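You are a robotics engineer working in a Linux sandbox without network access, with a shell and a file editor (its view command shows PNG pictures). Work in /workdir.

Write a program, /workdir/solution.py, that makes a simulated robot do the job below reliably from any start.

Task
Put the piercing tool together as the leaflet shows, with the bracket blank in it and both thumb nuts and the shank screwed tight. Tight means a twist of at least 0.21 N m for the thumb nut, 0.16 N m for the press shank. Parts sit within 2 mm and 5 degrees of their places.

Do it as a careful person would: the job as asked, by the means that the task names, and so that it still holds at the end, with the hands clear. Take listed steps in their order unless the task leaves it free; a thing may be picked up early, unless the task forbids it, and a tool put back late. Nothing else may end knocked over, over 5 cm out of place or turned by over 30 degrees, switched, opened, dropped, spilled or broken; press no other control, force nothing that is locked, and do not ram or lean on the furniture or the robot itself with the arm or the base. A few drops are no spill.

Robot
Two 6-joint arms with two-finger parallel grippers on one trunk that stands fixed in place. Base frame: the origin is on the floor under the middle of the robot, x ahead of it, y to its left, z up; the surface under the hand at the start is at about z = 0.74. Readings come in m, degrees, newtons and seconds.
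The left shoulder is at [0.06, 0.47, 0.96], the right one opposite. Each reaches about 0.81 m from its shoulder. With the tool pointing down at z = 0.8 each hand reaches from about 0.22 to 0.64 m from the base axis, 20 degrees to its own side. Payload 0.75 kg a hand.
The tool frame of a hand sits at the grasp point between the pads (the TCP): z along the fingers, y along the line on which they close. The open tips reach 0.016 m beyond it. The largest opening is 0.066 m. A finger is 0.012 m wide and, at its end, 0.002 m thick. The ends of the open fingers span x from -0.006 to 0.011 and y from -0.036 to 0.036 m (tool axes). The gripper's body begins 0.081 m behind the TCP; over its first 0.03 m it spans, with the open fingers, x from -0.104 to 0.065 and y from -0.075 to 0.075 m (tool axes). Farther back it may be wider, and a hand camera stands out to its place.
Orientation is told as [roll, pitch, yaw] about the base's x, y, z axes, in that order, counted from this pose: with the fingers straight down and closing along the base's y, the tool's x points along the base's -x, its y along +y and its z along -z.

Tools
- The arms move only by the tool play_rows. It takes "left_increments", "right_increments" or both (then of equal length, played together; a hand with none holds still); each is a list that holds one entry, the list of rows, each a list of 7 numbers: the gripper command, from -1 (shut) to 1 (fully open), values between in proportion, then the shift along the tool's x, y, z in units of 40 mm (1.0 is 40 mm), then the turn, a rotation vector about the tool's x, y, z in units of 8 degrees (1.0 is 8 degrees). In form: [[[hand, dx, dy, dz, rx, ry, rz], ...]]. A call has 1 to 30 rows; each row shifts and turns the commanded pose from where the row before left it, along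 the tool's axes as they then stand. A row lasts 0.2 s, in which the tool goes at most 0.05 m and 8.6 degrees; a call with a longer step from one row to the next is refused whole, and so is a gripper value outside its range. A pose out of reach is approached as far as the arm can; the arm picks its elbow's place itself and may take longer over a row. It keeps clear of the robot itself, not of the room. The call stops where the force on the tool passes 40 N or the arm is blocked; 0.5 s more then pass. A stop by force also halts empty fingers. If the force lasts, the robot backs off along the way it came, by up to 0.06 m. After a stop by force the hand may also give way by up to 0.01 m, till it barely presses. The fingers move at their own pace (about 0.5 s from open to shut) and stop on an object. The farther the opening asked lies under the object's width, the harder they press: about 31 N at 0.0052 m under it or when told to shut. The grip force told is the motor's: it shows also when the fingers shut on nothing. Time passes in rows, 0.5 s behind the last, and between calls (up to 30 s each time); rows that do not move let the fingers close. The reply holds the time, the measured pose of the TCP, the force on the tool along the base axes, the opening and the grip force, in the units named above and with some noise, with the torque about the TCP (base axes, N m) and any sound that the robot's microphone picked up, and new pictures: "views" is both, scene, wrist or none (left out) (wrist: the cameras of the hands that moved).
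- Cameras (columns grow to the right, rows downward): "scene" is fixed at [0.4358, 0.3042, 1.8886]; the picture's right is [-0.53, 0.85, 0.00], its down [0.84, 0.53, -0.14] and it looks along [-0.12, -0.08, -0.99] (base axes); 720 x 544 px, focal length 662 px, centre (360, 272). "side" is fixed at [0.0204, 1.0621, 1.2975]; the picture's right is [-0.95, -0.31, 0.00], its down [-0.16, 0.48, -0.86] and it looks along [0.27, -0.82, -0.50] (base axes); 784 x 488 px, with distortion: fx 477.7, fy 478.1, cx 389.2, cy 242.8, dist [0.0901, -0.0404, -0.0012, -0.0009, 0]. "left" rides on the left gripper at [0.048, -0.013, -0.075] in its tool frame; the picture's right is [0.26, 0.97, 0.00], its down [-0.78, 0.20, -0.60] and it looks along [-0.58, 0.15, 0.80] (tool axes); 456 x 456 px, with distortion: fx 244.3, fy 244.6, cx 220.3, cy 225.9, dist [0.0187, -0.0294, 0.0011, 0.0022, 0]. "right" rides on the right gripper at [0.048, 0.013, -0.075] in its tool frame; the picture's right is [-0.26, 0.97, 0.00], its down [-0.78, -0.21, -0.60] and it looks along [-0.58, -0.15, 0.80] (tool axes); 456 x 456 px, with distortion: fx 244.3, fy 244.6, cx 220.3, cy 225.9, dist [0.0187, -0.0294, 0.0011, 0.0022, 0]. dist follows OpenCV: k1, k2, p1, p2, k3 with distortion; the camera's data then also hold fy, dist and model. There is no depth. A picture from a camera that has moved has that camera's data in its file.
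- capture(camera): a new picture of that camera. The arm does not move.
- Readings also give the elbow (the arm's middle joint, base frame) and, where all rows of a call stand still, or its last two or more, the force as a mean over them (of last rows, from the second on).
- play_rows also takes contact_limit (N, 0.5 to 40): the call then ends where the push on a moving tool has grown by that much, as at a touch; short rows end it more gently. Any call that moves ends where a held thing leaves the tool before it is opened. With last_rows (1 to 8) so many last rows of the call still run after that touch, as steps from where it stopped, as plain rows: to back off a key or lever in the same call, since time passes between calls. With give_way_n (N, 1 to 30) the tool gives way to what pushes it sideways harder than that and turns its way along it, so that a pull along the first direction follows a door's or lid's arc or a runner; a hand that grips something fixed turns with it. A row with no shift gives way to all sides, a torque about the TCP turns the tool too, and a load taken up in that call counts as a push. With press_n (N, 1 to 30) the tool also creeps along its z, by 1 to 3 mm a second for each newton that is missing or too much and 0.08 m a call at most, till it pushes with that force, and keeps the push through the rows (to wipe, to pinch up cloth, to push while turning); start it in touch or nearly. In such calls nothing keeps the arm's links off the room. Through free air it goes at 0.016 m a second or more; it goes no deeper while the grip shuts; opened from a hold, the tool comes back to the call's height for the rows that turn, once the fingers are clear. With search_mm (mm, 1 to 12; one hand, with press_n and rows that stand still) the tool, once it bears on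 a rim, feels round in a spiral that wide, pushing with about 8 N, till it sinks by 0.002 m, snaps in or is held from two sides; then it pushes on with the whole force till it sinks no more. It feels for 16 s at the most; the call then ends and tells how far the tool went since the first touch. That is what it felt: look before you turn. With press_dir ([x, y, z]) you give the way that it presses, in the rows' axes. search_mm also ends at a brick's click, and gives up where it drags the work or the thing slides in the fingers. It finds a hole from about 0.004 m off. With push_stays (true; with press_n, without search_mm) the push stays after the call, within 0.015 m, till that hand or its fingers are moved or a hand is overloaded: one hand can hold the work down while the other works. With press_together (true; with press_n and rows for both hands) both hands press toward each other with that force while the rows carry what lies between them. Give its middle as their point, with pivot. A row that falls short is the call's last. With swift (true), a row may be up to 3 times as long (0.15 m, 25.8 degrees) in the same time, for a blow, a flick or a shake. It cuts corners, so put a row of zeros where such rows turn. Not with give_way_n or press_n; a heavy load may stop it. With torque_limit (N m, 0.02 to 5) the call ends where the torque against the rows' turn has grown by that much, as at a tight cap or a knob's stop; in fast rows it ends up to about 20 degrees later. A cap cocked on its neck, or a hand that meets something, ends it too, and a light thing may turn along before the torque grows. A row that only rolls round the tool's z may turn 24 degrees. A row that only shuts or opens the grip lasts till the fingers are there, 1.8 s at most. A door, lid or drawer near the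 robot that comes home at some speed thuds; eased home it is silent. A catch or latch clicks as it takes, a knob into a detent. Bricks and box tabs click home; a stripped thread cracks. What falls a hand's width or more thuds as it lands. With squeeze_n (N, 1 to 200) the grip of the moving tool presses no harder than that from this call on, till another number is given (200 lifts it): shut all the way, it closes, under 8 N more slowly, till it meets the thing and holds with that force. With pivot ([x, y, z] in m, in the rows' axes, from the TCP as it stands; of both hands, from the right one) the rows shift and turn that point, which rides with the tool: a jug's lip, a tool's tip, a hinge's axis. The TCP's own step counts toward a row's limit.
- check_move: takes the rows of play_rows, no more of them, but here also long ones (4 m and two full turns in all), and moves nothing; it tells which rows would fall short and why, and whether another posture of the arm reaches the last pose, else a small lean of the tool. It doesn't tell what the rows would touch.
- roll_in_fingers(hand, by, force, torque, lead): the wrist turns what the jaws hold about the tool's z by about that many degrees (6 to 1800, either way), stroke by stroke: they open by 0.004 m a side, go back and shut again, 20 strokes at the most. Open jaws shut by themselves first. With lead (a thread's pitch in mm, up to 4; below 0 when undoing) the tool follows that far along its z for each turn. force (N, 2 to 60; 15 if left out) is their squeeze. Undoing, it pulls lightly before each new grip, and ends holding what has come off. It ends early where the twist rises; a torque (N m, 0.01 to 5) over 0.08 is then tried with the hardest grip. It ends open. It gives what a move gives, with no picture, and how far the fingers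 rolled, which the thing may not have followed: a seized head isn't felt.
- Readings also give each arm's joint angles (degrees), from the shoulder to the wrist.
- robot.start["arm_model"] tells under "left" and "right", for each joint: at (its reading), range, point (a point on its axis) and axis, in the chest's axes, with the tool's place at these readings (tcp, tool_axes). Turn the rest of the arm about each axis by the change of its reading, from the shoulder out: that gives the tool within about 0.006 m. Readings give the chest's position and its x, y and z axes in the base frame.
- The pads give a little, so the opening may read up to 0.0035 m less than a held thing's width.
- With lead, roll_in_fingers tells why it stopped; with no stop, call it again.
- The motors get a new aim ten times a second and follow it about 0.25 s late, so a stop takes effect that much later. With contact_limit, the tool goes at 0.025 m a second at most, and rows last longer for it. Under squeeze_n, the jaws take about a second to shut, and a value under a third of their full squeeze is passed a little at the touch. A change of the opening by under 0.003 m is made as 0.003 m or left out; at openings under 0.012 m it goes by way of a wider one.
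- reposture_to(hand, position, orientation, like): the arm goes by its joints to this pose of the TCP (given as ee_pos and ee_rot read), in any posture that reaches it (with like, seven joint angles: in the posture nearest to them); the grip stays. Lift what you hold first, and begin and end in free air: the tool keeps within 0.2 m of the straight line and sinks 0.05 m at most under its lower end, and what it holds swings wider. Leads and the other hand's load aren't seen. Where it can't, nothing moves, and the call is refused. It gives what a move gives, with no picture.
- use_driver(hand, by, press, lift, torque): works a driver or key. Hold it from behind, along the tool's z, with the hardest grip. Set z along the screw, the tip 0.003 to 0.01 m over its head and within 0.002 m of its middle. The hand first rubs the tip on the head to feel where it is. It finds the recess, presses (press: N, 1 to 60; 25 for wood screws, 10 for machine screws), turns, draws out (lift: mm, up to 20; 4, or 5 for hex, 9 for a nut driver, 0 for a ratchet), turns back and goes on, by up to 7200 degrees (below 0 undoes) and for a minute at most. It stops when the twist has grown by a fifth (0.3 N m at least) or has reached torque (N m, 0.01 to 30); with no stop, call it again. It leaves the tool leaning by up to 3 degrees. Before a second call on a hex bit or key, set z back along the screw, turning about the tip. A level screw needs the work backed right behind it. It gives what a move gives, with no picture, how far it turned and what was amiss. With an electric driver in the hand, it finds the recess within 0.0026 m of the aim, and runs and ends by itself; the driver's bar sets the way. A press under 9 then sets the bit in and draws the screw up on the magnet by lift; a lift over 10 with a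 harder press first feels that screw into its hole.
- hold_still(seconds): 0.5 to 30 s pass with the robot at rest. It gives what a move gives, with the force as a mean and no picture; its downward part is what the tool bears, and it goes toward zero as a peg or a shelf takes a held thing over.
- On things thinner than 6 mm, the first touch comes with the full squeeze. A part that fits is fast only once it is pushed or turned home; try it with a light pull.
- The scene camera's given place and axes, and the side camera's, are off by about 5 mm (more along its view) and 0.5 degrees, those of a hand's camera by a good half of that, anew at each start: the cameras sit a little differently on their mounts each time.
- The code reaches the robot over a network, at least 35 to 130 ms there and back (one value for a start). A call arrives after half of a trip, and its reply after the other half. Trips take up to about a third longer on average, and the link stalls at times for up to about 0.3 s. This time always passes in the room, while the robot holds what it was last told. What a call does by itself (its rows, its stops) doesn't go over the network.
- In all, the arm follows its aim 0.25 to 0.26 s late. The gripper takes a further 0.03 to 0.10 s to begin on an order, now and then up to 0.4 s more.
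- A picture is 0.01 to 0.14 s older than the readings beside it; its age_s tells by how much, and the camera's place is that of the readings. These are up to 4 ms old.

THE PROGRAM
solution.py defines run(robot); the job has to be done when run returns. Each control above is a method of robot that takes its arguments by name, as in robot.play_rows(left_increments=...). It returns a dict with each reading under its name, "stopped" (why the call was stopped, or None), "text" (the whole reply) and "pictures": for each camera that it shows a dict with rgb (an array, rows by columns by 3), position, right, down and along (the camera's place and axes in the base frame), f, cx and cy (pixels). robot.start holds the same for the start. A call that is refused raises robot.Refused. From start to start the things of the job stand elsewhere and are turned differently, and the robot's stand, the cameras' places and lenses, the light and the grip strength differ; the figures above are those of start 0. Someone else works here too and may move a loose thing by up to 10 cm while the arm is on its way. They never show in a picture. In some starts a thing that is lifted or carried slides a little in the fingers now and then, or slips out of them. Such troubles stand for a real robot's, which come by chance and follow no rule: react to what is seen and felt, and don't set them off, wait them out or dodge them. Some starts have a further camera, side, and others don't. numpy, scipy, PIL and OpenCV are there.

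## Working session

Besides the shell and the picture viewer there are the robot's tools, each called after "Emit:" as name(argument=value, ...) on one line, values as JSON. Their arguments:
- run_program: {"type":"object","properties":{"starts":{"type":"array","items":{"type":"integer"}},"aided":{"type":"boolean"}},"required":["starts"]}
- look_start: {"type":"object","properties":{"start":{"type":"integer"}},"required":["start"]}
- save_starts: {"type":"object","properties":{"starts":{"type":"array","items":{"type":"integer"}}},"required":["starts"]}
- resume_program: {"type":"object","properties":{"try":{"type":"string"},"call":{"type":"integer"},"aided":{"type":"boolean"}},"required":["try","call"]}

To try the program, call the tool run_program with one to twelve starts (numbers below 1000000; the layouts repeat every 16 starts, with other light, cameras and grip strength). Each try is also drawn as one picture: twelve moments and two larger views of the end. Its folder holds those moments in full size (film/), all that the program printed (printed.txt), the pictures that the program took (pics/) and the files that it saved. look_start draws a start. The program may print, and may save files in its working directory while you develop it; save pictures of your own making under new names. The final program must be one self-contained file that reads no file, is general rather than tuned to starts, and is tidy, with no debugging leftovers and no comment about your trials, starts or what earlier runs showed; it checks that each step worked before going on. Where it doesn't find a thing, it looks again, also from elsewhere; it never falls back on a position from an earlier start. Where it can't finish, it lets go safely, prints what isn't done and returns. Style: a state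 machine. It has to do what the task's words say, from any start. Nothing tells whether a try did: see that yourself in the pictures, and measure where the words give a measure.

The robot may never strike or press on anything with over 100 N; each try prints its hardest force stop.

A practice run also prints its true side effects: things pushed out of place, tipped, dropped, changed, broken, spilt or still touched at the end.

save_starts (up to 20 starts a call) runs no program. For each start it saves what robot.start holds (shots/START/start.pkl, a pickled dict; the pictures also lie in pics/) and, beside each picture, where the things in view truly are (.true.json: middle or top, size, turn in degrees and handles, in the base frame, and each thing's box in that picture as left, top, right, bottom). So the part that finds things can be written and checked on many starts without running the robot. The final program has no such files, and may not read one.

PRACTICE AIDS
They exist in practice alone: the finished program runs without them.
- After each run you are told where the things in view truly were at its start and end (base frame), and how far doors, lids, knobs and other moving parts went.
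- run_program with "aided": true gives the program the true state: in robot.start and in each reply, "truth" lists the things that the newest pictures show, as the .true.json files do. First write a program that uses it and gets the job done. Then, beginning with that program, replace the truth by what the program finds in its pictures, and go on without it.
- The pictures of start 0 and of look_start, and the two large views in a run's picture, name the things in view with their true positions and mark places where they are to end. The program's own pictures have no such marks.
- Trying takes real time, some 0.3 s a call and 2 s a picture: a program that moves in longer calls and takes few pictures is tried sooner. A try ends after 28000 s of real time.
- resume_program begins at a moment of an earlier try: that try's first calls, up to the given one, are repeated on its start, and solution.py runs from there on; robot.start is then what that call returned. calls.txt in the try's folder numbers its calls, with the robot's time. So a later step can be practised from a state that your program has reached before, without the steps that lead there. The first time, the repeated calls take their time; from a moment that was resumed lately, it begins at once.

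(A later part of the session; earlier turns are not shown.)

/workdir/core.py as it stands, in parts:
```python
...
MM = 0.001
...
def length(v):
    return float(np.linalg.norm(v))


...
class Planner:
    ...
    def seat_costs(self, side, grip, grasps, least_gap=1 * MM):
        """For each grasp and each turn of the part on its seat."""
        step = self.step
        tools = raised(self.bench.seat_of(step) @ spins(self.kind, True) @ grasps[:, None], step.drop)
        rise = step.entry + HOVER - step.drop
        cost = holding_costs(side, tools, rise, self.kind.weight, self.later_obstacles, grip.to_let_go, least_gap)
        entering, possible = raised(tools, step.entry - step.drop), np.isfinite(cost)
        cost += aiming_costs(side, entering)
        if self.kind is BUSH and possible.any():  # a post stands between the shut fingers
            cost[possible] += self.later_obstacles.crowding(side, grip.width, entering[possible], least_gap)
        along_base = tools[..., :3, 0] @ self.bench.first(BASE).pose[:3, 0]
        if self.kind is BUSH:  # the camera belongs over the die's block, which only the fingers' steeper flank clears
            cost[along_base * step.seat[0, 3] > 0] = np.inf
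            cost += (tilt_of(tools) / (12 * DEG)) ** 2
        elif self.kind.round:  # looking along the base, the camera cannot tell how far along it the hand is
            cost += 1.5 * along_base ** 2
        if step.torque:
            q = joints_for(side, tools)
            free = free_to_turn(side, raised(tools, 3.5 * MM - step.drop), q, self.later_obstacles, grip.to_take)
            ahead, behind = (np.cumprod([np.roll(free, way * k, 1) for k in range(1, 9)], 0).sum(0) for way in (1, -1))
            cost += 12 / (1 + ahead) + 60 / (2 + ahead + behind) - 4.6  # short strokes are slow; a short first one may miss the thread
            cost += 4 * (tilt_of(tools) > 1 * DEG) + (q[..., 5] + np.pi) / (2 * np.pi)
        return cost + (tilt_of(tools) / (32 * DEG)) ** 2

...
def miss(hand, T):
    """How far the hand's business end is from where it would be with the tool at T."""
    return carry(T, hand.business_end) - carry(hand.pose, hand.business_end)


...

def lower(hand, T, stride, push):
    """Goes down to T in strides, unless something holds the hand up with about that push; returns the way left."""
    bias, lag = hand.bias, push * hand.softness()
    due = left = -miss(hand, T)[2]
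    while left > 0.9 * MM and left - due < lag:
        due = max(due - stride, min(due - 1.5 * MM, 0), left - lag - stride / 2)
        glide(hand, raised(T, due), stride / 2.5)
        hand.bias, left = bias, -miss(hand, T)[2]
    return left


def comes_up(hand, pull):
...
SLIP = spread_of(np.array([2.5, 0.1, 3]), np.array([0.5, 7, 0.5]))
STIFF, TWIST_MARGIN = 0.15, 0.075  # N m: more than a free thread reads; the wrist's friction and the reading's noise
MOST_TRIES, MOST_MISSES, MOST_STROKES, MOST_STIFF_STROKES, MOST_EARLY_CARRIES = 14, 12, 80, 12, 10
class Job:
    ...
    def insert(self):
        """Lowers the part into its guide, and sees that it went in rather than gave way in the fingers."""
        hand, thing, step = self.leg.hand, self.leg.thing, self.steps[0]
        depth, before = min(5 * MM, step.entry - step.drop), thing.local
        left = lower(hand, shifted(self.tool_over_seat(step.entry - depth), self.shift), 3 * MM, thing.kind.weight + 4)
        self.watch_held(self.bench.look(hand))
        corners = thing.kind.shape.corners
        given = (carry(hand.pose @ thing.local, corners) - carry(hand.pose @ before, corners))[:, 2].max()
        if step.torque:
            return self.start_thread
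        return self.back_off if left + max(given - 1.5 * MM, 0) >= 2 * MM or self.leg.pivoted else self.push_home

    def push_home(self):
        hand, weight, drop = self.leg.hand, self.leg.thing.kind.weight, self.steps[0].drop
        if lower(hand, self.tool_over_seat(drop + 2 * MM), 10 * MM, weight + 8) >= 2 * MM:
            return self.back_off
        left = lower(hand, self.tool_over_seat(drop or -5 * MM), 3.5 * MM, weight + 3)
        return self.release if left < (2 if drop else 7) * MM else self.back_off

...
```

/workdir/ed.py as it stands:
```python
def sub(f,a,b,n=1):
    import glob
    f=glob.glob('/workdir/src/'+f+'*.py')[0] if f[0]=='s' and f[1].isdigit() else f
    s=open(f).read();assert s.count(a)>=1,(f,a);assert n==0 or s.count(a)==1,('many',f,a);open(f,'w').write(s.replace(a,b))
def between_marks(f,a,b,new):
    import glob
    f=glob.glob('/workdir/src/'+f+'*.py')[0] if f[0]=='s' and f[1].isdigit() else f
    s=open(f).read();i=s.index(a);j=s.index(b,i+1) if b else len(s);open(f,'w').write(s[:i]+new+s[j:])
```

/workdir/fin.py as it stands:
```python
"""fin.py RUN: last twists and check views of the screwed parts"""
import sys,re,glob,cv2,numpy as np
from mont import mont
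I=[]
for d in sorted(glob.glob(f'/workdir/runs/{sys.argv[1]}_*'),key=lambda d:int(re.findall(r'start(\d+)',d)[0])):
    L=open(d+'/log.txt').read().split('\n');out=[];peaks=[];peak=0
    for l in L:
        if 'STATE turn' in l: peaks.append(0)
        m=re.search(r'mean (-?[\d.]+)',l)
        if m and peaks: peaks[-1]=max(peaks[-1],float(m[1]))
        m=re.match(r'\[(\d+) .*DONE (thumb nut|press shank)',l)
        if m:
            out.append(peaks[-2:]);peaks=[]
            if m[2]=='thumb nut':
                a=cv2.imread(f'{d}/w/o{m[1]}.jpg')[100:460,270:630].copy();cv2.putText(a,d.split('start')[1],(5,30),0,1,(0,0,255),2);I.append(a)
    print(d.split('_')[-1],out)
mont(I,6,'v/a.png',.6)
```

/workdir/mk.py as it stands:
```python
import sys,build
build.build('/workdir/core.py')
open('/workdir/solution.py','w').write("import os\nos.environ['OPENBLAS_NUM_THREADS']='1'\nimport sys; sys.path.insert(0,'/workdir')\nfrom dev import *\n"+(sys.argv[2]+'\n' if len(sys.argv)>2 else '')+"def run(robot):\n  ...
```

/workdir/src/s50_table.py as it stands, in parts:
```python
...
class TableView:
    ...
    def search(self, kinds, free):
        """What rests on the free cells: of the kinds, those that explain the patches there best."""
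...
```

```bash
cd /workdir && cat > t_side.py <<'E'
import re,glob,numpy as np,collections
out=collections.defaultdict(list)
for f in sorted(glob.glob('runs/051_*/log.txt'))+sorted(glob.glob('runs/04[0-9]_*/log.txt')):
    last=None;rel=None;prev=None
    for l in open(f):
        m=re.search(r'move \w\s+([\d.]+) off \[([^\]]*)\]',l)
        if m:
            last=np.array(m.group(2).split(),float)
        m=re.search(r'STATE (\w+) ?(.*)',l)
        if m:
            st,name=m.group(1),m.group(2).strip()
            if st=='push_home': ins=np.hypot(*last[:2])
            if st=='release' and prev=='push_home': rel=(name,ins,np.hypot(*last[:2]),f[5:17],l[:7])
            if prev=='check' and rel:
                out[rel[0]].append((round(rel[1],1),round(rel[2],1),st,rel[3],rel[4])); rel=None
            prev=st
for k,v in out.items():
    good=[x for x in v if x[2]=='choose']
    print(k,len(good),'insert',sorted(float(x[0]) for x in good)[-5:],'home',sorted(float(x[1]) for x in good)[-5:],'bad',[(float(x[0]),float(x[1]))+x[2:] for x in v if x[2]!='choose'])
E
python t_side.py
```

```text
die plate cpu 12 1 insert [0.6] home [1.0] bad [(7.6, 10.3, 'take_back', '051_start98/', '[78 193')]
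die bush on the right cpu 15 2 insert [0.5, 0.7] home [0.5, 0.7] bad []
die bush on the left cpu 19 2 insert [0.4, 0.4] home [0.4, 0.4] bad []
bracket blank cpu 22 1 insert [0.5] home [1.1] bad []
brass spacer on the right cpu 25 1 insert [0.6] home [0.4] bad []
brass spacer on the left cpu 28 1 insert [0.1] home [0.3] bad []
die spring on the right cpu 30 1 insert [1.4] home [1.0] bad []
die spring on the left cpu 33 1 insert [0.6] home [1.0] bad []
punch plate cpu 36 1 insert [2.5] home [0.8] bad []
piercing punch on the right cpu 44 2 insert [0.5, 0.9] home [0.1, 1.5] bad []
piercing punch on the left cpu 50 2 insert [0.5, 0.5] home [0.2, 1.0] bad []
top plate cpu 55 1 insert [1.1] home [0.9] bad []
die plate cpu 14 3 insert [0.1, 0.4, 0.8] home [1.1, 1.1, 1.3] bad []
die bush on the right cpu 17 5 insert [0.2, 0.2, 0.4, 0.4, 0.4] home [0.2, 0.2, 0.4, 0.4, 0.4] bad []
bracket blank cpu 23 2 insert [0.9, 1.1] home [0.8, 1.0] bad []
brass spacer on the right cpu 34 1 insert [0.7] home [0.2] bad []
brass spacer on the left cpu 37 1 insert [0.1] home [0.9] bad []
die spring on the right cpu 43 1 insert [1.2] home [0.7] bad []
die spring on the left cpu 50 1 insert [0.4] home [0.7] bad []
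punch plate cpu 55 1 insert [1.0] home [0.9] bad []
piercing punch on the right cpu 58 1 insert [0.3] home [1.1] bad []
piercing punch on the left cpu 65 1 insert [0.4] home [0.6] bad []
top plate cpu 69 1 insert [0.6] home [0.6] bad []
die bush on the left cpu 23 1 insert [0.4] home [0.4] bad []
bracket blank cpu 28 1 insert [1.3] home [0.2] bad []
brass spacer on the right cpu 30 1 insert [1.4] home [0.9] bad []
brass spacer on the left cpu 34 1 insert [0.3] home [0.6] bad []
die spring on the right cpu 36 1 insert [0.3] home [0.9] bad []
die spring on the left cpu 39 1 insert [1.0] home [0.7] bad []
punch plate cpu 52 1 insert [0.1] home [1.3] bad []
piercing punch on the right cpu 56 1 insert [0.7] home [0.5] bad []
piercing punch on the left cpu 59 1 insert [1.4] home [2.1] bad []
top plate cpu 62 1 insert [0.4] home [1.4] bad []
die plate cpu 23 1 insert [0.3] home [1.1] bad []
die bush on the right cpu 28 1 insert [0.3] home [0.3] bad []
die bush on the left cpu 33 1 insert [0.8] home [0.8] bad []
bracket blank cpu 37 1 insert [0.8] home [1.2] bad []
brass spacer on the right cpu 42 1 insert [0.2] home [0.8] bad []
brass spacer on the left cpu 47 1 insert [0.5] home [0.1] bad []
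die spring on the right cpu 51 1 insert [1.0] home [0.3] bad []
die spring on the left cpu 55 1 insert [1.1] home [0.3] bad []
punch plate cpu 58 1 insert [1.4] home [1.3] bad []
piercing punch on the right cpu 65 1 insert [0.1] home [0.3] bad []
piercing punch on the left cpu 77 1 insert [0.8] home [1.3] bad []
top plate cpu 83 1 insert [0.8] home [1.0] bad []
die plate cpu 16 2 insert [0.3, 0.4] home [1.1, 1.4] bad []
die bush on the right cpu 19 1 insert [0.2] home [0.2] bad []
die bush on the left cpu 21 3 insert [0.4, 0.9, 1.1] home [0.4, 0.9, 1.1] bad []
bracket blank cpu 25 2 insert [0.6, 0.9] home [0.2, 0.3] bad []
brass spacer on the right cpu 28 2 insert [0.8, 0.8] home [0.2, 0.6] bad []
brass spacer on the left cpu 31 2 insert [0.7, 2.1] home [0.8, 0.8] bad []
die spring on the right cpu 34 2 insert [1.2, 1.3] home [0.6, 0.6] bad []
die spring on the left cpu 36 2 insert [0.3, 1.0] home [0.3, 0.6] bad []
punch plate cpu 39 2 insert [0.4, 0.9] home [0.7, 0.9] bad []
top plate cpu 53 1 insert [0.8] home [1.0] bad []
die plate cpu 15 3 insert [0.5, 0.6, 0.6] home [0.9, 1.0, 1.3] bad []
die bush on the left cpu 20 2 insert [0.9, 1.3] home [0.2, 1.3] bad []
brass spacer on the right cpu 26 2 insert [0.0, 1.2] home [0.8, 0.8] bad []
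brass spacer on the left cpu 29 1 insert [0.3] home [0.3] bad []
die spring on the right cpu 32 2 insert [0.9, 1.7] home [0.6, 1.1] bad []
die spring on the left cpu 34 1 insert [1.6] home [0.3] bad []
punch plate cpu 37 1 insert [1.3] home [0.8] bad []
piercing punch on the right cpu 55 1 insert [0.2] home [0.6] bad []
die plate cpu 18 2 insert [0.5, 0.5] home [1.2, 1.2] bad []
die bush on the right cpu 26 1 insert [0.6] home [0.5] bad []
die bush on the left cpu 29 1 insert [0.8] home [0.8] bad []
bracket blank cpu 32 1 insert [1.5] home [0.5] bad []
brass spacer on the right cpu 35 1 insert [0.6] home [0.6] bad []
brass spacer on the left cpu 38 1 insert [0.6] home [1.0] bad []
die spring on the right cpu 41 1 insert [0.4] home [0.1] bad []
die spring on the left cpu 44 1 insert [0.5] home [0.5] bad []
punch plate cpu 49 1 insert [0.7] home [0.9] bad []
piercing punch on the right cpu 53 0 insert [] home [] bad [(0.5, 0.4, 'take_back', '051_start96/', '[498 81')]
piercing punch on the right cpu 69 1 insert [1.2] home [0.4] bad []
piercing punch on the left cpu 74 1 insert [1.0] home [0.8] bad []
top plate cpu 77 1 insert [1.0] home [0.4] bad []
die plate cpu 13 2 insert [0.6, 0.9] home [1.3, 1.5] bad []
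bracket blank cpu 24 2 insert [0.8, 0.9] home [0.1, 0.9] bad []
brass spacer on the right cpu 27 1 insert [0.3] home [0.6] bad []
piercing punch on the right cpu 47 1 insert [0.7] home [0.4] bad []
piercing punch on the left cpu 68 1 insert [0.4] home [0.5] bad []
top plate cpu 71 1 insert [0.8] home [2.3] bad []
die plate cpu 74 1 insert [0.5] home [2.1] bad []
die bush on the right cpu 99 1 insert [1.9] home [1.9] bad []
die bush on the left cpu 119 1 insert [0.6] home [0.6] bad []
bracket blank cpu 122 1 insert [0.6] home [1.4] bad []
brass spacer on the right cpu 126 1 insert [0.0] home [1.1] bad []
brass spacer on the left cpu 129 1 insert [1.5] home [0.5] bad []
die spring on the right cpu 135 1 insert [0.6] home [0.8] bad []
die spring on the left cpu 138 1 insert [1.3] home [0.4] bad []
punch plate cpu 141 1 insert [1.8] home [1.2] bad []
piercing punch on the right cpu 144 1 insert [1.4] home [0.8] bad []
piercing punch on the left cpu 151 1 insert [0.7] home [0.8] bad []
top plate cpu 153 1 insert [0.2] home [2.2] bad []
die bush on the right cpu 16 1 insert [0.1] home [0.1] bad []
brass spacer on the left cpu 30 1 insert [0.5] home [0.3] bad []
die spring on the left cpu 35 1 insert [0.9] home [0.7] bad []
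punch plate cpu 38 1 insert [1.2] home [1.4] bad []
piercing punch on the right cpu 48 1 insert [0.6] home [0.4] bad []
piercing punch on the left cpu 57 1 insert [1.6] home [1.4] bad []
top plate cpu 60 1 insert [1.9] home [1.7] bad []
die bush on the right cpu 13 1 insert [0.4] home [0.2] bad []
die bush on the right cpu 55 1 insert [0.1] home [0.1] bad []
die bush on the left cpu 62 1 insert [1.1] home [1.1] bad []
bracket blank cpu 65 1 insert [1.0] home [0.8] bad []
brass spacer on the right cpu 69 1 insert [0.6] home [1.0] bad []
die bush on the right cpu 21 1 insert [0.4] home [0.4] bad []
die bush on the left cpu 31 1 insert [0.7] home [0.7] bad []
bracket blank cpu 35 1 insert [0.4] home [0.1] bad []
brass spacer on the right cpu 39 1 insert [1.2] home [0.6] bad []
brass spacer on the left cpu 72 1 insert [0.4] home [1.0] bad []
die spring on the right cpu 78 1 insert [2.0] home [0.5] bad []
die spring on the left cpu 86 1 insert [0.4] home [0.8] bad []
punch plate cpu 89 1 insert [1.0] home [1.1] bad []
piercing punch on the right cpu 99 1 insert [1.1] home [0.3] bad []
piercing punch on the left cpu 107 2 insert [0.6, 1.3] home [0.9, 1.5] bad []
top plate cpu 127 1 insert [1.1] home [0.5] bad []
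brass spacer on the left cpu 32 1 insert [1.0] home [1.1] bad []
die spring on the right cpu 37 1 insert [0.6] home [1.1] bad []
die bush on the right cpu 33 1 insert [0.4] home [0.4] bad []
die bush on the left cpu 48 1 insert [0.3] home [0.3] bad []
die plate cpu 19 1 insert [0.5] home [1.2] bad []
die bush on the right cpu 27 0 insert [] home [] bad [(0.9, 1.1, 'take_back', '044_start89/', '[178 37')]
die bush on the right cpu 18 1 insert [0.2] home [0.2] bad []
die bush on the left cpu 26 1 insert [0.5] home [0.3] bad []
bracket blank cpu 30 1 insert [1.4] home [1.1] bad []
brass spacer on the right cpu 60 1 insert [0.6] home [0.4] bad []
brass spacer on the left cpu 64 1 insert [0.8] home [0.5] bad []
die spring on the right cpu 76 1 insert [0.4] home [0.2] bad []
die spring on the left cpu 87 1 insert [0.8] home [0.6] bad []
punch plate cpu 91 1 insert [1.5] home [0.9] bad []
piercing punch on the right cpu 100 1 insert [1.1] home [1.4] bad []
top plate cpu 112 1 insert [0.5] home [0.1] bad []
die bush on the right cpu 35 1 insert [0.2] home [0.2] bad []
brass spacer on the left cpu 9 1 insert [0.3] home [0.9] bad []
brass spacer on the right cpu 19 1 insert [1.1] home [0.6] bad []
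```

```bash
cd /workdir && cat > e1.py <<'E'
from ed import *
sub('s70','''def lower(hand, T, stride, push):
    """Goes down to T in strides, unless something holds the hand up with about that push; returns the way left."""
''','''def lower(hand, T, stride, push, leeway=np.inf):
    """Goes down to T in strides, unless something holds the hand up with about that push.

    Returns the way left, which is endless if the hand has strayed sideways by more than the leeway.
    """
''')
sub('s70','''        hand.bias, left = bias, -miss(hand, T)[2]
''','''        hand.bias, left = bias, -miss(hand, T)[2]
        if length(miss(hand, T)[:2]) > leeway:
            return np.inf
''')
sub('s80','3 * MM, thing.kind.weight + 4)','3 * MM, thing.kind.weight + 4, LEEWAY)')
sub('s80','''        if step.torque:
            return self.start_thread''','''        if step.torque and np.isfinite(left):
            return self.start_thread''')
sub('s80','10 * MM, weight + 8) >= 2 * MM','10 * MM, weight + 8, LEEWAY) >= 2 * MM')
sub('s80','3.5 * MM, weight + 3)\n','3.5 * MM, weight + 3, LEEWAY)\n')
sub('s80','''STIFF, TWIST_MARGIN''','''LEEWAY = 4.5 * MM  # a part that is in its guide keeps the hand nearer than this to its line
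STIFF, TWIST_MARGIN''')
E
python e1.py && python mk.py && python - <<'E'
import ast,collections
s=open('/workdir/core.py').read(); t=ast.parse(s)
used=collections.Counter()
for n in ast.walk(t):
    if isinstance(n,ast.Name) and isinstance(n.ctx,ast.Load): used[n.id]+=1
    if isinstance(n,ast.Attribute) and isinstance(n.ctx,ast.Load): used[n.attr]+=1
for n in ast.walk(t):
    if isinstance(n,(ast.FunctionDef,ast.ClassDef)) and not used[n.name] and not n.name.startswith('__'): print('def',n.name,n.lineno)
    if isinstance(n,ast.Name) and isinstance(n.ctx,ast.Store) and not used[n.id] and n.id!='_': print('var',n.id,n.lineno)
    if isinstance(n,ast.Attribute) and isinstance(n.ctx,ast.Store) and not used[n.attr]: print('attr',n.attr,n.lineno)
    if isinstance(n,ast.FunctionDef):
        names={x.id for x in ast.walk(n) if isinstance(x,ast.Name) and isinstance(x.ctx,ast.Load)}
        for a in n.args.args:
            if a.arg not in names and a.arg!='self': print('arg',n.name,a.arg)
        for x in ast.walk(n):
            if isinstance(x,ast.Name) and isinstance(x.ctx,ast.Store) and x.id not in names and x.id!='_': print('local',n.name,x.id)
print(max(len(l) for l in s.splitlines()), sum(len(l)>140 for l in s.splitlines()))
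E
grep -n "def lower" -A3 dev.py; grep -n "lower" dev.py; head -20 src/s10_geometry.py
```

```text
def rot_x 18
local check bench
attr force 893
155 10
import functools

import cv2
import numpy as np
from scipy import linalg, ndimage
from scipy.spatial import ConvexHull
from scipy.spatial.transform import Rotation

MM = 0.001
DEG = np.pi / 180
TABLE = 0.74
UP = np.array([0.0, 0.0, 1.0])
TOOL_DOWN = np.diag([-1.0, 1.0, -1.0])


# ------------------------------------------------------------------ poses

def rot_x(a):
    c, s = np.cos(a), np.sin(a)
    return np.array([[1, 0, 0], [0, c, -s], [0, s, c]])
```

```bash
cd /workdir && grep -n "\.force\|rot_x" dev.py xlib.py fin.py | cut -c1-200; cat src/s10_geometry.py src/s20_shape.py src/s25_parts.py src/s27_kinds.py
```

```text
dev.py:104:    G.rec.append(dict(call=G.calls,side=h.side,q0=q0,goal=path[-1],q=h.joints,aim=h.aim,bias=h.bias.copy(),heading=h.heading,k=k,a=a,r=r,f=h.force))
dev.py:105:    log(f'   move {h.side[0]} {d*1e3:.1f} off',between(T,h.read_pose)*U,'F',h.force,'b',h.bias/DEG,*k.values(),r[:18] if r else '');return r
import functools

import cv2
import numpy as np
from scipy import linalg, ndimage
from scipy.spatial import ConvexHull
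from scipy.spatial.transform import Rotation

MM = 0.001
DEG = np.pi / 180
TABLE = 0.74
UP = np.array([0.0, 0.0, 1.0])
TOOL_DOWN = np.diag([-1.0, 1.0, -1.0])


# ------------------------------------------------------------------ poses

def rot_x(a):
    c, s = np.cos(a), np.sin(a)
    return np.array([[1, 0, 0], [0, c, -s], [0, s, c]])


def rot_y(a):
    c, s = np.cos(a), np.sin(a)
    return np.array([[c, 0, s], [0, 1, 0], [-s, 0, c]])


def rot_z(a):
    c, s = np.cos(a), np.sin(a)
    return np.array([[c, -s, 0], [s, c, 0], [0, 0, 1]])


def rot_exp(v):
    return cv2.Rodrigues(np.asarray(v, float))[0]


def rot_log(R):
    v = 0.5 * np.array([R[2, 1] - R[1, 2], R[0, 2] - R[2, 0], R[1, 0] - R[0, 1]])
    sine, cosine = np.sqrt(v @ v), 0.5 * (np.trace(R) - 1)
    if cosine < -0.9:
        return Rotation.from_matrix(R).as_rotvec()
    return v if sine < 1e-9 else v * (np.arctan2(sine, cosine) / sine)


def pose(R=None, p=(0, 0, 0)):
    T = np.eye(4)
    if R is not None:
        T[:3, :3] = R
    T[:3, 3] = p
    return T


def inverse(T):
    return pose(T[:3, :3].T, -T[:3, :3].T @ T[:3, 3])


def carry(T, points):
    return np.asarray(points, float) @ T[:3, :3].T + T[:3, 3]


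def nudged(T, step):
    """T shifted by step[:3] and turned about its own origin by step[3:], both in the outer frame."""
    return pose(rot_exp(step[3:]) @ T[:3, :3], T[:3, 3] + step[:3])


def shifted(T, shift):
    T = T.copy()
    T[..., :3, 3] += shift
    return T


def raised(T, height):
    return shifted(T, height * UP)


def between(A, B):
    """The step with nudged(A, step) == B."""
    return np.concatenate([B[:3, 3] - A[:3, 3], rot_log(B[:3, :3] @ A[:3, :3].T)])


def lever(arm):
    """Turns a step about one point into the same motion as a step about the point arm away from it."""
    L = np.eye(6)
    L[:3, 3:] = np.cross(arm, np.eye(3))
    return L


def axes_change(R):
    return np.kron(np.eye(2), R)


def spread_of(shift, turn):
    """The covariance of a step from its standard deviations in mm and degrees."""
    return np.diag(np.concatenate([np.ones(3) * shift * MM, np.ones(3) * turn * DEG]) ** 2)


def carried_spread(matrix, spread):
    return matrix @ spread @ matrix.T


def tilt_of(T):
    """The angle between the z axis of poses and the vertical, be it up or down."""
    return np.arccos(np.minimum(np.abs(T[..., 2, 2]), 1))


def length(v):
    return float(np.linalg.norm(v))


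def wrapped(a, period=2 * np.pi):
    return (a + period / 2) % period - period / 2


# ------------------------------------------------------------------ shapes

def rectangle(x0, x1, y0, y1, z):
    return np.array([[x0, y0, z], [x1, y0, z], [x1, y1, z], [x0, y1, z]], float)


def ring(x, y, z, radius, count):
    a = np.arange(count) * 2 * np.pi / count
    return np.stack([x + radius * np.cos(a), y + radius * np.sin(a), np.full(count, float(z))], 1)


class Shape:
    """The edges that a thing shows and the convex solids that it fills; built in mm, kept in m."""

    def __init__(self, spacing=2.0, shading=1.0):
        self.spacing = spacing
        self.shading = shading  # how much brightness counts beside colour in finding the edges
        self.points = np.zeros((0, 3))
        self.tangents = np.zeros((0, 3))
        self.cones = []
        self.solids = []

    def _add_edge(self, points, tangents):
        self.points = np.vstack([self.points, points * MM])
        self.tangents = np.vstack([self.tangents, tangents])

    def _shares(self, span):
        count = int(span / self.spacing + 0.137) + 1
        return (np.arange(count)[:, None] + 0.5) / count

    def line(self, a, b):
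        a, b = np.array(a, float), np.array(b, float)
        shares = self._shares(length(b - a))
        self._add_edge(a + shares * (b - a), np.tile((b - a) / length(b - a), (len(shares), 1)))
        return self

    def loop(self, corners):
        for a, b in zip(corners, np.roll(corners, -1, 0)):
            self.line(a, b)
        return self

    def circle(self, x, y, z, radius):
        unit = ring(0, 0, 0, 1, max(12, len(self._shares(2 * np.pi * radius))))
        self._add_edge([x, y, z] + radius * unit, np.cross(UP, unit))
        return self

    def solid(self, corners):
        corners = np.asarray(corners, float) * MM
        planes = ConvexHull(corners).equations
        first = np.unique(planes.round(7), axis=0, return_index=True)[1]
        self.solids.append((corners, planes[first]))
        return self

    def prism(self, bottom, top):
        for a, b in zip(bottom, top):
            self.line(a, b)
        return self.loop(bottom).loop(top).solid(np.vstack([bottom, top]))

    def box(self, x0, x1, y0, y1, z0, z1):
        return self.prism(rectangle(x0, x1, y0, y1, z0), rectangle(x0, x1, y0, y1, z1))

    def cone(self, z0, r0, z1, r1, x=0.0, y=0.0, rims=(True, True)):
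        for z, r, shown in ((z0, r0, rims[0]), (z1, r1, rims[1])):
            if shown:
                self.circle(x, y, z, r)
        shares = self._shares(z1 - z0)
        self.cones.append((np.array([x, y, z0, r0, z1, r1]) * MM, shares))
        return self.solid(np.vstack([ring(x, y, z0, r0, 16), ring(x, y, z1, r1, 16)]))

    def edges(self, eye):
        """Points and tangents of all edges, with the outlines of round parts as seen from eye."""
        points, tangents = [self.points], [self.tangents]
        for (x, y, z0, r0, z1, r1), shares in self.cones:
            dx, dy = eye[0] - x, eye[1] - y
            cosine = (r0 + (r1 - r0) * (eye[2] - z0) / (z1 - z0)) / max(np.hypot(dx, dy), 1e-9)
            if abs(cosine) >= 1:
                continue
            for side in (1, -1):
                a = np.arctan2(dy, dx) + side * np.arccos(cosine)
                low = np.array([x + r0 * np.cos(a), y + r0 * np.sin(a), z0])
                high = np.array([x + r1 * np.cos(a), y + r1 * np.sin(a), z1])
                points.append(low + shares * (high - low))
                tangents.append(np.tile((high - low) / length(high - low), (len(shares), 1)))
        return np.vstack(points), np.vstack(tangents)

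    def hides(self, points, eye, grown=0.0):
        """Which of the points lie behind or in one of the solids as seen from eye."""
        hidden = np.zeros(len(points), bool)
        spans = np.linalg.norm(points - eye, axis=1)
        rays = (points - eye) / spans[:, None]
        for corners, planes in self.solids:
            middle = corners.mean(0)
            size = np.linalg.norm(corners - middle, axis=1).max() + 2 * grown
            near = ~hidden & (length(middle - eye) ** 2 - (rays @ (middle - eye)) ** 2 < size ** 2)
            if near.any():
                rate = rays[near] @ planes[:, :3].T
                meet = (grown - planes[:, :3] @ eye - planes[:, 3]) / np.where(np.abs(rate) < 1e-12, 1e-12, rate)
                enter = np.where(rate <= -1e-12, meet, 0).max(1)
                leave = np.minimum(np.where(rate > -1e-12, meet, np.inf).min(1), spans[near])
                hidden[near] = leave - np.maximum(enter, 0) > 0.3 * MM
        return hidden

    def corners(self):
        return np.vstack([corners for corners, _ in self.solids])

    def middle(self):
        return (self.corners.min(0) + self.corners.max(0)) / 2

    def radius(self):
        return np.linalg.norm(self.corners - self.middle, axis=1).max()


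# ------------------------------------------------------------------ the things of the job (mm)

POST_X, PUNCH_X = 84.0, 41.2


def base_shape():
    shape = Shape(3).box(-109.75, 109.75, -44.85, 44.85, 1.3, 17.5)
    for end in (1, -1):
        x = end * POST_X
        shape.cone(17.5, 6, 97.9, 6, x, rims=(False, False)).cone(97.9, 6, 101.1, 3.95, x, rims=(False, False))
        shape.cone(101.1, 3.95, 113.7, 3.95, x, rims=(False, False)).cone(113.7, 3.95, 115.7, 2.95, x, rims=(False, True))
        shape.circle(end * PUNCH_X, 0, 18, 3.8)
        shape.box(end * 109.75, end * 131.6, -11.8, 11.8, 1.3, 6.45).cone(6.45, 4.3, 8.9, 4.3, end * 122, rims=(False, True))
        shape.prism(rectangle(end * 64.9, end * 70, -14, 14, 18), rectangle(end * 66.35, end * 70, -14, 14, 24.75))
        for side in (1, -1):
            shape.prism(rectangle(end * 34, end * 58, side * 23, side * 30, 18),
                        rectangle(end * 34, end * 58, side * 24.35, side * 30, 24.75))
    return shape


def die_plate_shape():
    shape = Shape(2).box(-63.75, 63.75, -21.7, 21.7, 0, 12.2).box(-31.3, 31.3, -9, 9, 12.2, 30.2)
    shape.prism(rectangle(-31.3, 31.3, -9, 9, 30.2), rectangle(-29.35, 29.35, -9, 9, 33.15))
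    for end in (1, -1):
        shape.circle(end * PUNCH_X, 0, 12.2, 8.6)
        for side in (1, -1):
            shape.prism(rectangle(end * 17, end * 28, side * 6.35, side * 9, 33.15),
                        rectangle(end * 17, end * 28, side * 8, side * 9, 37.95))
    return shape


def blank_shape():
    def sheet(corners, thickness):
        shape.solid(np.vstack([corners, np.array(corners) - thickness]))

    shape, top, foot = Shape(1.5), 21.0, 1.8
    strip, tab = rectangle(-33, 33, -5.7, 5.7, top), rectangle(4, 12, 5.7, 10.3, top)
    sheet(strip, [0, 0, 1])
    sheet(tab, [0, 0, 1])
    sheet([(x, 10.3, z) for x in (4, 12) for z in (12, top)], [0, 1, 0])
    shape.loop(strip).line(tab[2], tab[3])
    for x in (4, 12):
        shape.line((x, 5.7, top), (x, 10.3, top)).line((x, 10.3, top), (x, 10.3, 12))
    for end in (1, -1):
        sheet([(end * 33.2, y, z) for y in (-5.7, 5.7) for z in (0, top)], [end, 0, 0])
        sheet(rectangle(end * 33, end * 44, -7.5, 7.5, foot), [0, 0, foot])
        sheet(rectangle(end * 42.8, end * 52.3, -16, 16, foot), [0, 0, foot])
        for side in (1, -1):
            ear = np.array([(52.9, 8), (52.9, 14.45), (50.9, 16.45), (44.4, 16.45), (42.4, 14.45), (42.4, 9)]) * [end, side]
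            for a, b in zip(ear, ear[1:]):
                shape.line((*a, foot), (*b, foot))
            shape.line((end * 33, side * 5.7, top), (end * 33.8, side * 5.7, foot))
            shape.line((end * 35, side * 7.7, foot), (end * 40, side * 7.7, foot))
            shape.circle(end * 47.8, side * 11.6, foot, 1.93)
    return shape


def plate_shape(half_width, height, holes):
    shape = Shape(3).box(-99.8, 99.8, -half_width, half_width, 0, height)
    for x, radius in holes:
        shape.circle(x, 0, height, radius).circle(-x, 0, height, radius)
    return shape


def tube_shape(height, radius, bore):
    return Shape(1.2).cone(0, radius, height, radius).circle(0, 0, height, bore)


def punch_shape():
    shape = Shape(1, shading=0.6).cone(0, 2.2, 5, 2.2, rims=(True, False)).cone(5, 2.2, 9, 3.9, rims=(False, False))
    shape.cone(9, 3.9, 38, 3.9, rims=(False, False)).cone(38, 6.9, 47, 6.9, rims=(True, False))
    return shape.cone(47, 6.9, 48, 6.1, rims=(False, True))


def nut_shape():
    return Shape(1.2).cone(0, 7, 4.7, 7, rims=(True, False)).cone(4.7, 14.6, 14.6, 14.6).circle(0, 0, 0, 4.15).circle(0, 0, 14.6, 4.15)


def shank_shape():
    shape = Shape(1.5).cone(0, 13.2, 26, 13.2).cone(26, 10.1, 34, 10.1, rims=(False, False))
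    return shape.cone(34, 13.2, 42.4, 13.2, rims=(True, False)).cone(42.4, 13.2, 44, 11.6, rims=(False, True))


def leaflet_shape():
    board = np.array([(-210, -72, 1), (210, -72, 1), (210, 45, 287), (-210, 45, 287)], float)
    return Shape(8).loop(board).solid(np.vstack([board, board + [0, 4, 0]])).solid(
        [(x, y, z) for x in (-200, 200) for y, z in ((-66, 0), (72, 0), (10, 190))])


def finger_shape(opening):
    """Both fingers in the tool's frame."""
    shape = Shape(2)
    for side in (1, -1):
        y = opening / MM / 2
        tip = rectangle(-1.9, 8.4, side * y, side * (y + 0.1), 16.5)
        knuckle = rectangle(-20, 18, side * (y + 4.9), side * (y + 25.3), -35)
        for a, b in zip(tip, knuckle):
            shape.line(a, b)
        shape.line(tip[0], tip[1]).solid(np.vstack([tip, knuckle]))
        for x in (-10, 8.6):
            shape.line((1.9, side * (y + 1.7), -1.4), (x, side * (y + 4.9), -35))
        shape.solid(np.vstack([knuckle, rectangle(-26, 18, side * (y + 4), side * (y + 30), -70)]))
    return shape


class Rest:
    """A way of resting on the table: the thing's pose there, and the turn after which it looks the same.

    The odds weigh it when things are sought; the toll is what it costs to set the thing down that way.
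    """

    def __init__(self, period, R=None, shift=(0, 0, 0), odds=1.0, toll=0.0):
        self.period, self.odds, self.toll = period * DEG, odds, toll
        self.pose = pose(R, np.array(shift) * MM)

    def at(self, x, y, yaw):
        return pose(rot_z(yaw), (x, y, TABLE)) @ self.pose

    def place_of(self, T):
        spot = T @ inverse(self.pose)
        return spot[0, 3], spot[1, 3], np.arctan2(spot[1, 0], spot[0, 0])


def lying(height, radius, period=180, odds=0.8, toll=3):
    return Rest(period, rot_y(90 * DEG), (-height / 2, 0, radius), odds, toll)


WIDEST, PAD_MIDDLE, PAD_HALF_WIDTH, TIPS = 66 * MM, 3.25 * MM, 5.15 * MM, 16.5 * MM
SLIGHT_LEANS = [0] + [way * lean for lean in (3, 6, 10, 15, 20, 26, 32, 38, 44) for way in (1, -1)]
ALL_LEANS = SLIGHT_LEANS + [way * lean for lean in (50, 56, 70, 80, 90, 100, 110) for way in (1, -1)]
SIDE_ON_LEANS = [lean for lean in ALL_LEANS if not -40 < lean < 60]  # the hand's camera sees a slender part from the side


class Grip:
    """How a part is held (mm): across y of one of the frames, so deep past the middle, the fingers nowhere below lowest.

    A grip that fits may take the part right to its seat.
    """

    def __init__(self, width, middle, depth, lowest, on_axis=False, leans=SLIGHT_LEANS, frames=(np.eye(4),), fits=True):
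        self.width, self.fits = width * MM, fits
        self.to_take, self.to_let_go = np.minimum(np.array([width + 9, max(width + 5, 23)]) * MM, WIDEST)
        self.pad = np.array([1.2 * MM if on_axis else PAD_MIDDLE, 0, TIPS - depth * MM])
        self.tools = np.array([frame @ self._tool(lean * DEG, middle * MM, lowest * MM) for frame in frames for lean in leans])

    def _tool(self, lean, middle, lowest):
        """The tool's pose when it leans so far about the line on which the fingers close."""
        R = rot_y(lean) @ TOOL_DOWN
        T = pose(R, middle * UP - R @ self.pad)
        tips = carry(T, [(PAD_MIDDLE + side * PAD_HALF_WIDTH, 0, TIPS) for side in (1, -1)])
        return raised(T, max(0.0, lowest - tips[:, 2].min()))


def frames_at(xs, yaws=(0,), rest=Rest(0)):
    """Frames for a grip: so far along x and so turned on the table, with the part at that rest."""
    return [inverse(rest.pose) @ pose(rot_z(yaw * DEG), (x * MM, 0, 0)) for x in xs for yaw in yaws]


class Press(Grip):
    """Nearly shut fingers on the top of a resting part, astride it where it lies on its round side."""

    def __init__(self, shape, rest):
        corners = carry(rest.pose, shape.corners)
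        top, radius = corners[:, 2].max(), (abs(rest.pose[2, 2]) < 0.2) * np.ptp(corners[:, 2]) / 2 / MM
        axis = (*corners[corners[:, 2] > top - 1 * MM, :2].mean(0), top - radius * MM)
        frames = [inverse(rest.pose) @ pose(rot_z(yaw * DEG) @ rot_exp(np.array([roll * DEG, 0, 0])), axis)
                  for yaw in ((0, 180) if rest.period else (0,)) for roll in (0, 20, -20)]
        super().__init__(1.1 * radius, radius, 0, radius, leans=(0, 20, -20, 35, -35), frames=frames, fits=False)
        self.to_take = self.to_let_go = self.width


class Kind:
    """A kind of thing; least_share of its outline has to be seen, and its shape is right to within rough (mm).

    Its other grip is for awkward places; by its ends it can be drawn nearer.
    """

    def __init__(self, name, shape, colour, rests, grip=None, other_grip=None, ends=None, weight=0.0, least_share=0.5, rough=0.15):
        self.name, self.shape, self.colour, self.rests = name, shape, colour, rests
        self.grip, self.grips, self.ends = grip, [grip, other_grip] if other_grip else [grip], ends
        self.weight, self.least_share = weight, least_share
        self.roughness = spread_of(rough, min(2.0, 0.5 * rough * MM / shape.radius / DEG))
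        self.period = rests[0].period
        self.round = self.period == 0


def tube(name, colour, height, radius, bore, grip, **options):
    """A kind that stands or lies; lying, it can also be taken by its end faces."""
    rest = lying(height, radius)
    by_faces = Grip(height, radius, radius - 3.5, 1.5, leans=(0, 15, -15, 32, -32, 44, -44), frames=frames_at((0,), (-90, 90), rest), fits=False)
    return Kind(name, tube_shape(height, radius, bore), colour, [Rest(0), rest], grip, by_faces, **options)


LEAFLET = Kind("leaflet", leaflet_shape(), "steel", [Rest(360)], rough=5)
BASE = Kind("base", base_shape(), "steel", [Rest(180)], rough=0.2)
BLOCK = Kind("wooden block", Shape(2).box(-45, 45, -20, 20, 0, 28).circle(24, 0, 28, 4.25).circle(-24, 0, 28, 4.25),
             "orange", [Rest(180)], least_share=0.4, rough=0.6)
DIE_PLATE = Kind("die plate", die_plate_shape(), "steel", [Rest(180)], Grip(18, 22, 7, 14.5),
                 Grip(62.6, 26, 4, 19, leans=ALL_LEANS, frames=frames_at((0,), (-90, 90))), ends=Grip(43.6, 6.5, 4, 2, frames=frames_at((-52, 52))),
                 weight=7, rough=0.25)
BUSH = tube("die bush", "steel", 14, 7.88, 2.5, Grip(16, 10.5, 2.5, 7.7, leans=ALL_LEANS))
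BLANK = Kind("bracket blank", blank_shape(), "steel", [Rest(360)], Grip(11.5, 20, 3.6, 16.3, frames=frames_at((-5,), (0, 180))),
             least_share=0.42, rough=0.2)
SPACER = tube("brass spacer", "brass", 20, 11, 6.5, Grip(22, 15, 4, 10, leans=ALL_LEANS))
SPRING = tube("die spring", "red", 38, 11.5, 6.5, Grip(23, 28, 7, 18, leans=ALL_LEANS), least_share=0.45, rough=0.3)
PUNCH_PLATE = Kind("punch plate", plate_shape(19.85, 9.85, [(POST_X, 6.75), (PUNCH_X, 4.45)]), "steel", [Rest(180)],
                   Grip(40, 5.5, 4, 1.5), ends=Grip(40, 5.5, 4, 1.5, frames=frames_at((-88, -45, 45, 88))), weight=6.2, rough=0.25)
PUNCH_LYING, SHANK_LYING = Rest(360, rot_y(84 * DEG), (-24, 0, 3)), lying(44, 13.2, 360, odds=1, toll=0)
NUT_ON_RIM, NUT_UPTURNED = lying(14.6, 14.6, 360, toll=6), Rest(0, rot_y(180 * DEG), (0, 0, 14.6), odds=0, toll=np.inf)
PUNCH = Kind("piercing punch", punch_shape(), "steel", [Rest(0, odds=0, toll=np.inf), PUNCH_LYING], Grip(14, 43, 3, 37, leans=SIDE_ON_LEANS),
             Grip(48, 4.5, 4, 0.6, frames=frames_at((0,), (-90, 90), PUNCH_LYING), fits=False), least_share=0.33, rough=0.3)
TOP_PLATE = Kind("top plate", plate_shape(19.75, 15, [(POST_X, 6.65)]).cone(15, 4, 25, 4, rims=(False, True)), "steel", [Rest(180)],
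                 Grip(40, 8, 6, 2), Grip(8, 20.5, 4, 16, leans=(-44, -32, -15, 15, 32, 44), frames=frames_at((0,), range(0, 180, 30)), fits=False),
                 weight=3.5, rough=0.25)
NUT = Kind("thumb nut", nut_shape(), "brass", [Rest(0), NUT_ON_RIM, NUT_UPTURNED], Grip(29.4, 9.5, 6, 3.5, on_axis=True),
           Grip(29.4, 5, 4.5, 0.8, leans=(-50, -44, -38, 38, 44, 50), frames=frames_at((0,), (0,), NUT_UPTURNED), fits=False), least_share=0.45)
SHANK = Kind("press shank", shank_shape(), "steel", [Rest(0, odds=0.8), SHANK_LYING], Grip(26, 20, 8, 8, on_axis=True, leans=ALL_LEANS),
             Grip(44, 13, 6, 2, frames=frames_at((0,), (-90, 90), SHANK_LYING), fits=False), weight=1.6)
KINDS = [LEAFLET, BASE, BLOCK, DIE_PLATE, BUSH, BLANK, SPACER, SPRING, PUNCH_PLATE, PUNCH, TOP_PLATE, NUT, SHANK]
TWINS = {PUNCH_PLATE: TOP_PLATE, TOP_PLATE: PUNCH_PLATE}
HOST_PLACES = {host: pose(p=z * MM * UP) for host, z in ((BASE, 0), (DIE_PLATE, 18), (PUNCH_PLATE, 76.4), (TOP_PLATE, 86))}


class Step:
    """A part's seat on a host that is there already (mm).

    Its guide takes it entry over the seat; from drop over the seat it is let go, or screwed down to the torque.
    It comes down so far outside the seat, where something stands close by on the inside.
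    """

    def __init__(self, kind, host, x, z, entry, drop=0.0, torque=None, outside=0.0):
        self.kind, self.host, self.torque = kind, host, torque
        self.seat = pose(p=np.array([x, 0, z]) * MM)
        self.place = HOST_PLACES[host] @ self.seat
        self.entry, self.drop, self.outside = entry * MM, drop * MM, np.sign(x) * outside * MM
        self.name = kind.name + ("" if x == 0 else " on the right" if x > 0 else " on the left")


def pair(kind, host, x, z, **options):
    return [Step(kind, host, end * x, z, **options) for end in (1, -1)]


STEPS = [Step(DIE_PLATE, BASE, 0, 18, entry=6.75),
         *pair(BUSH, DIE_PLATE, PUNCH_X, 0, entry=12.2, drop=6.5, outside=5),
         Step(BLANK, DIE_PLATE, 0, 14, entry=19.15, drop=4.2),
         *pair(SPACER, BASE, POST_X, 18, entry=97.7),
         *pair(SPRING, BASE, POST_X, 38, entry=77.7),
         Step(PUNCH_PLATE, BASE, 0, 76.4, entry=39.3),
         *pair(PUNCH, PUNCH_PLATE, PUNCH_X, -28, entry=38, drop=2.5),
         Step(TOP_PLATE, BASE, 0, 86, entry=29.7),
         *pair(NUT, BASE, POST_X, 101, entry=14.7, drop=8, torque=0.21),
         Step(SHANK, TOP_PLATE, 0, 15, entry=10.3, drop=7, torque=0.16)]
```

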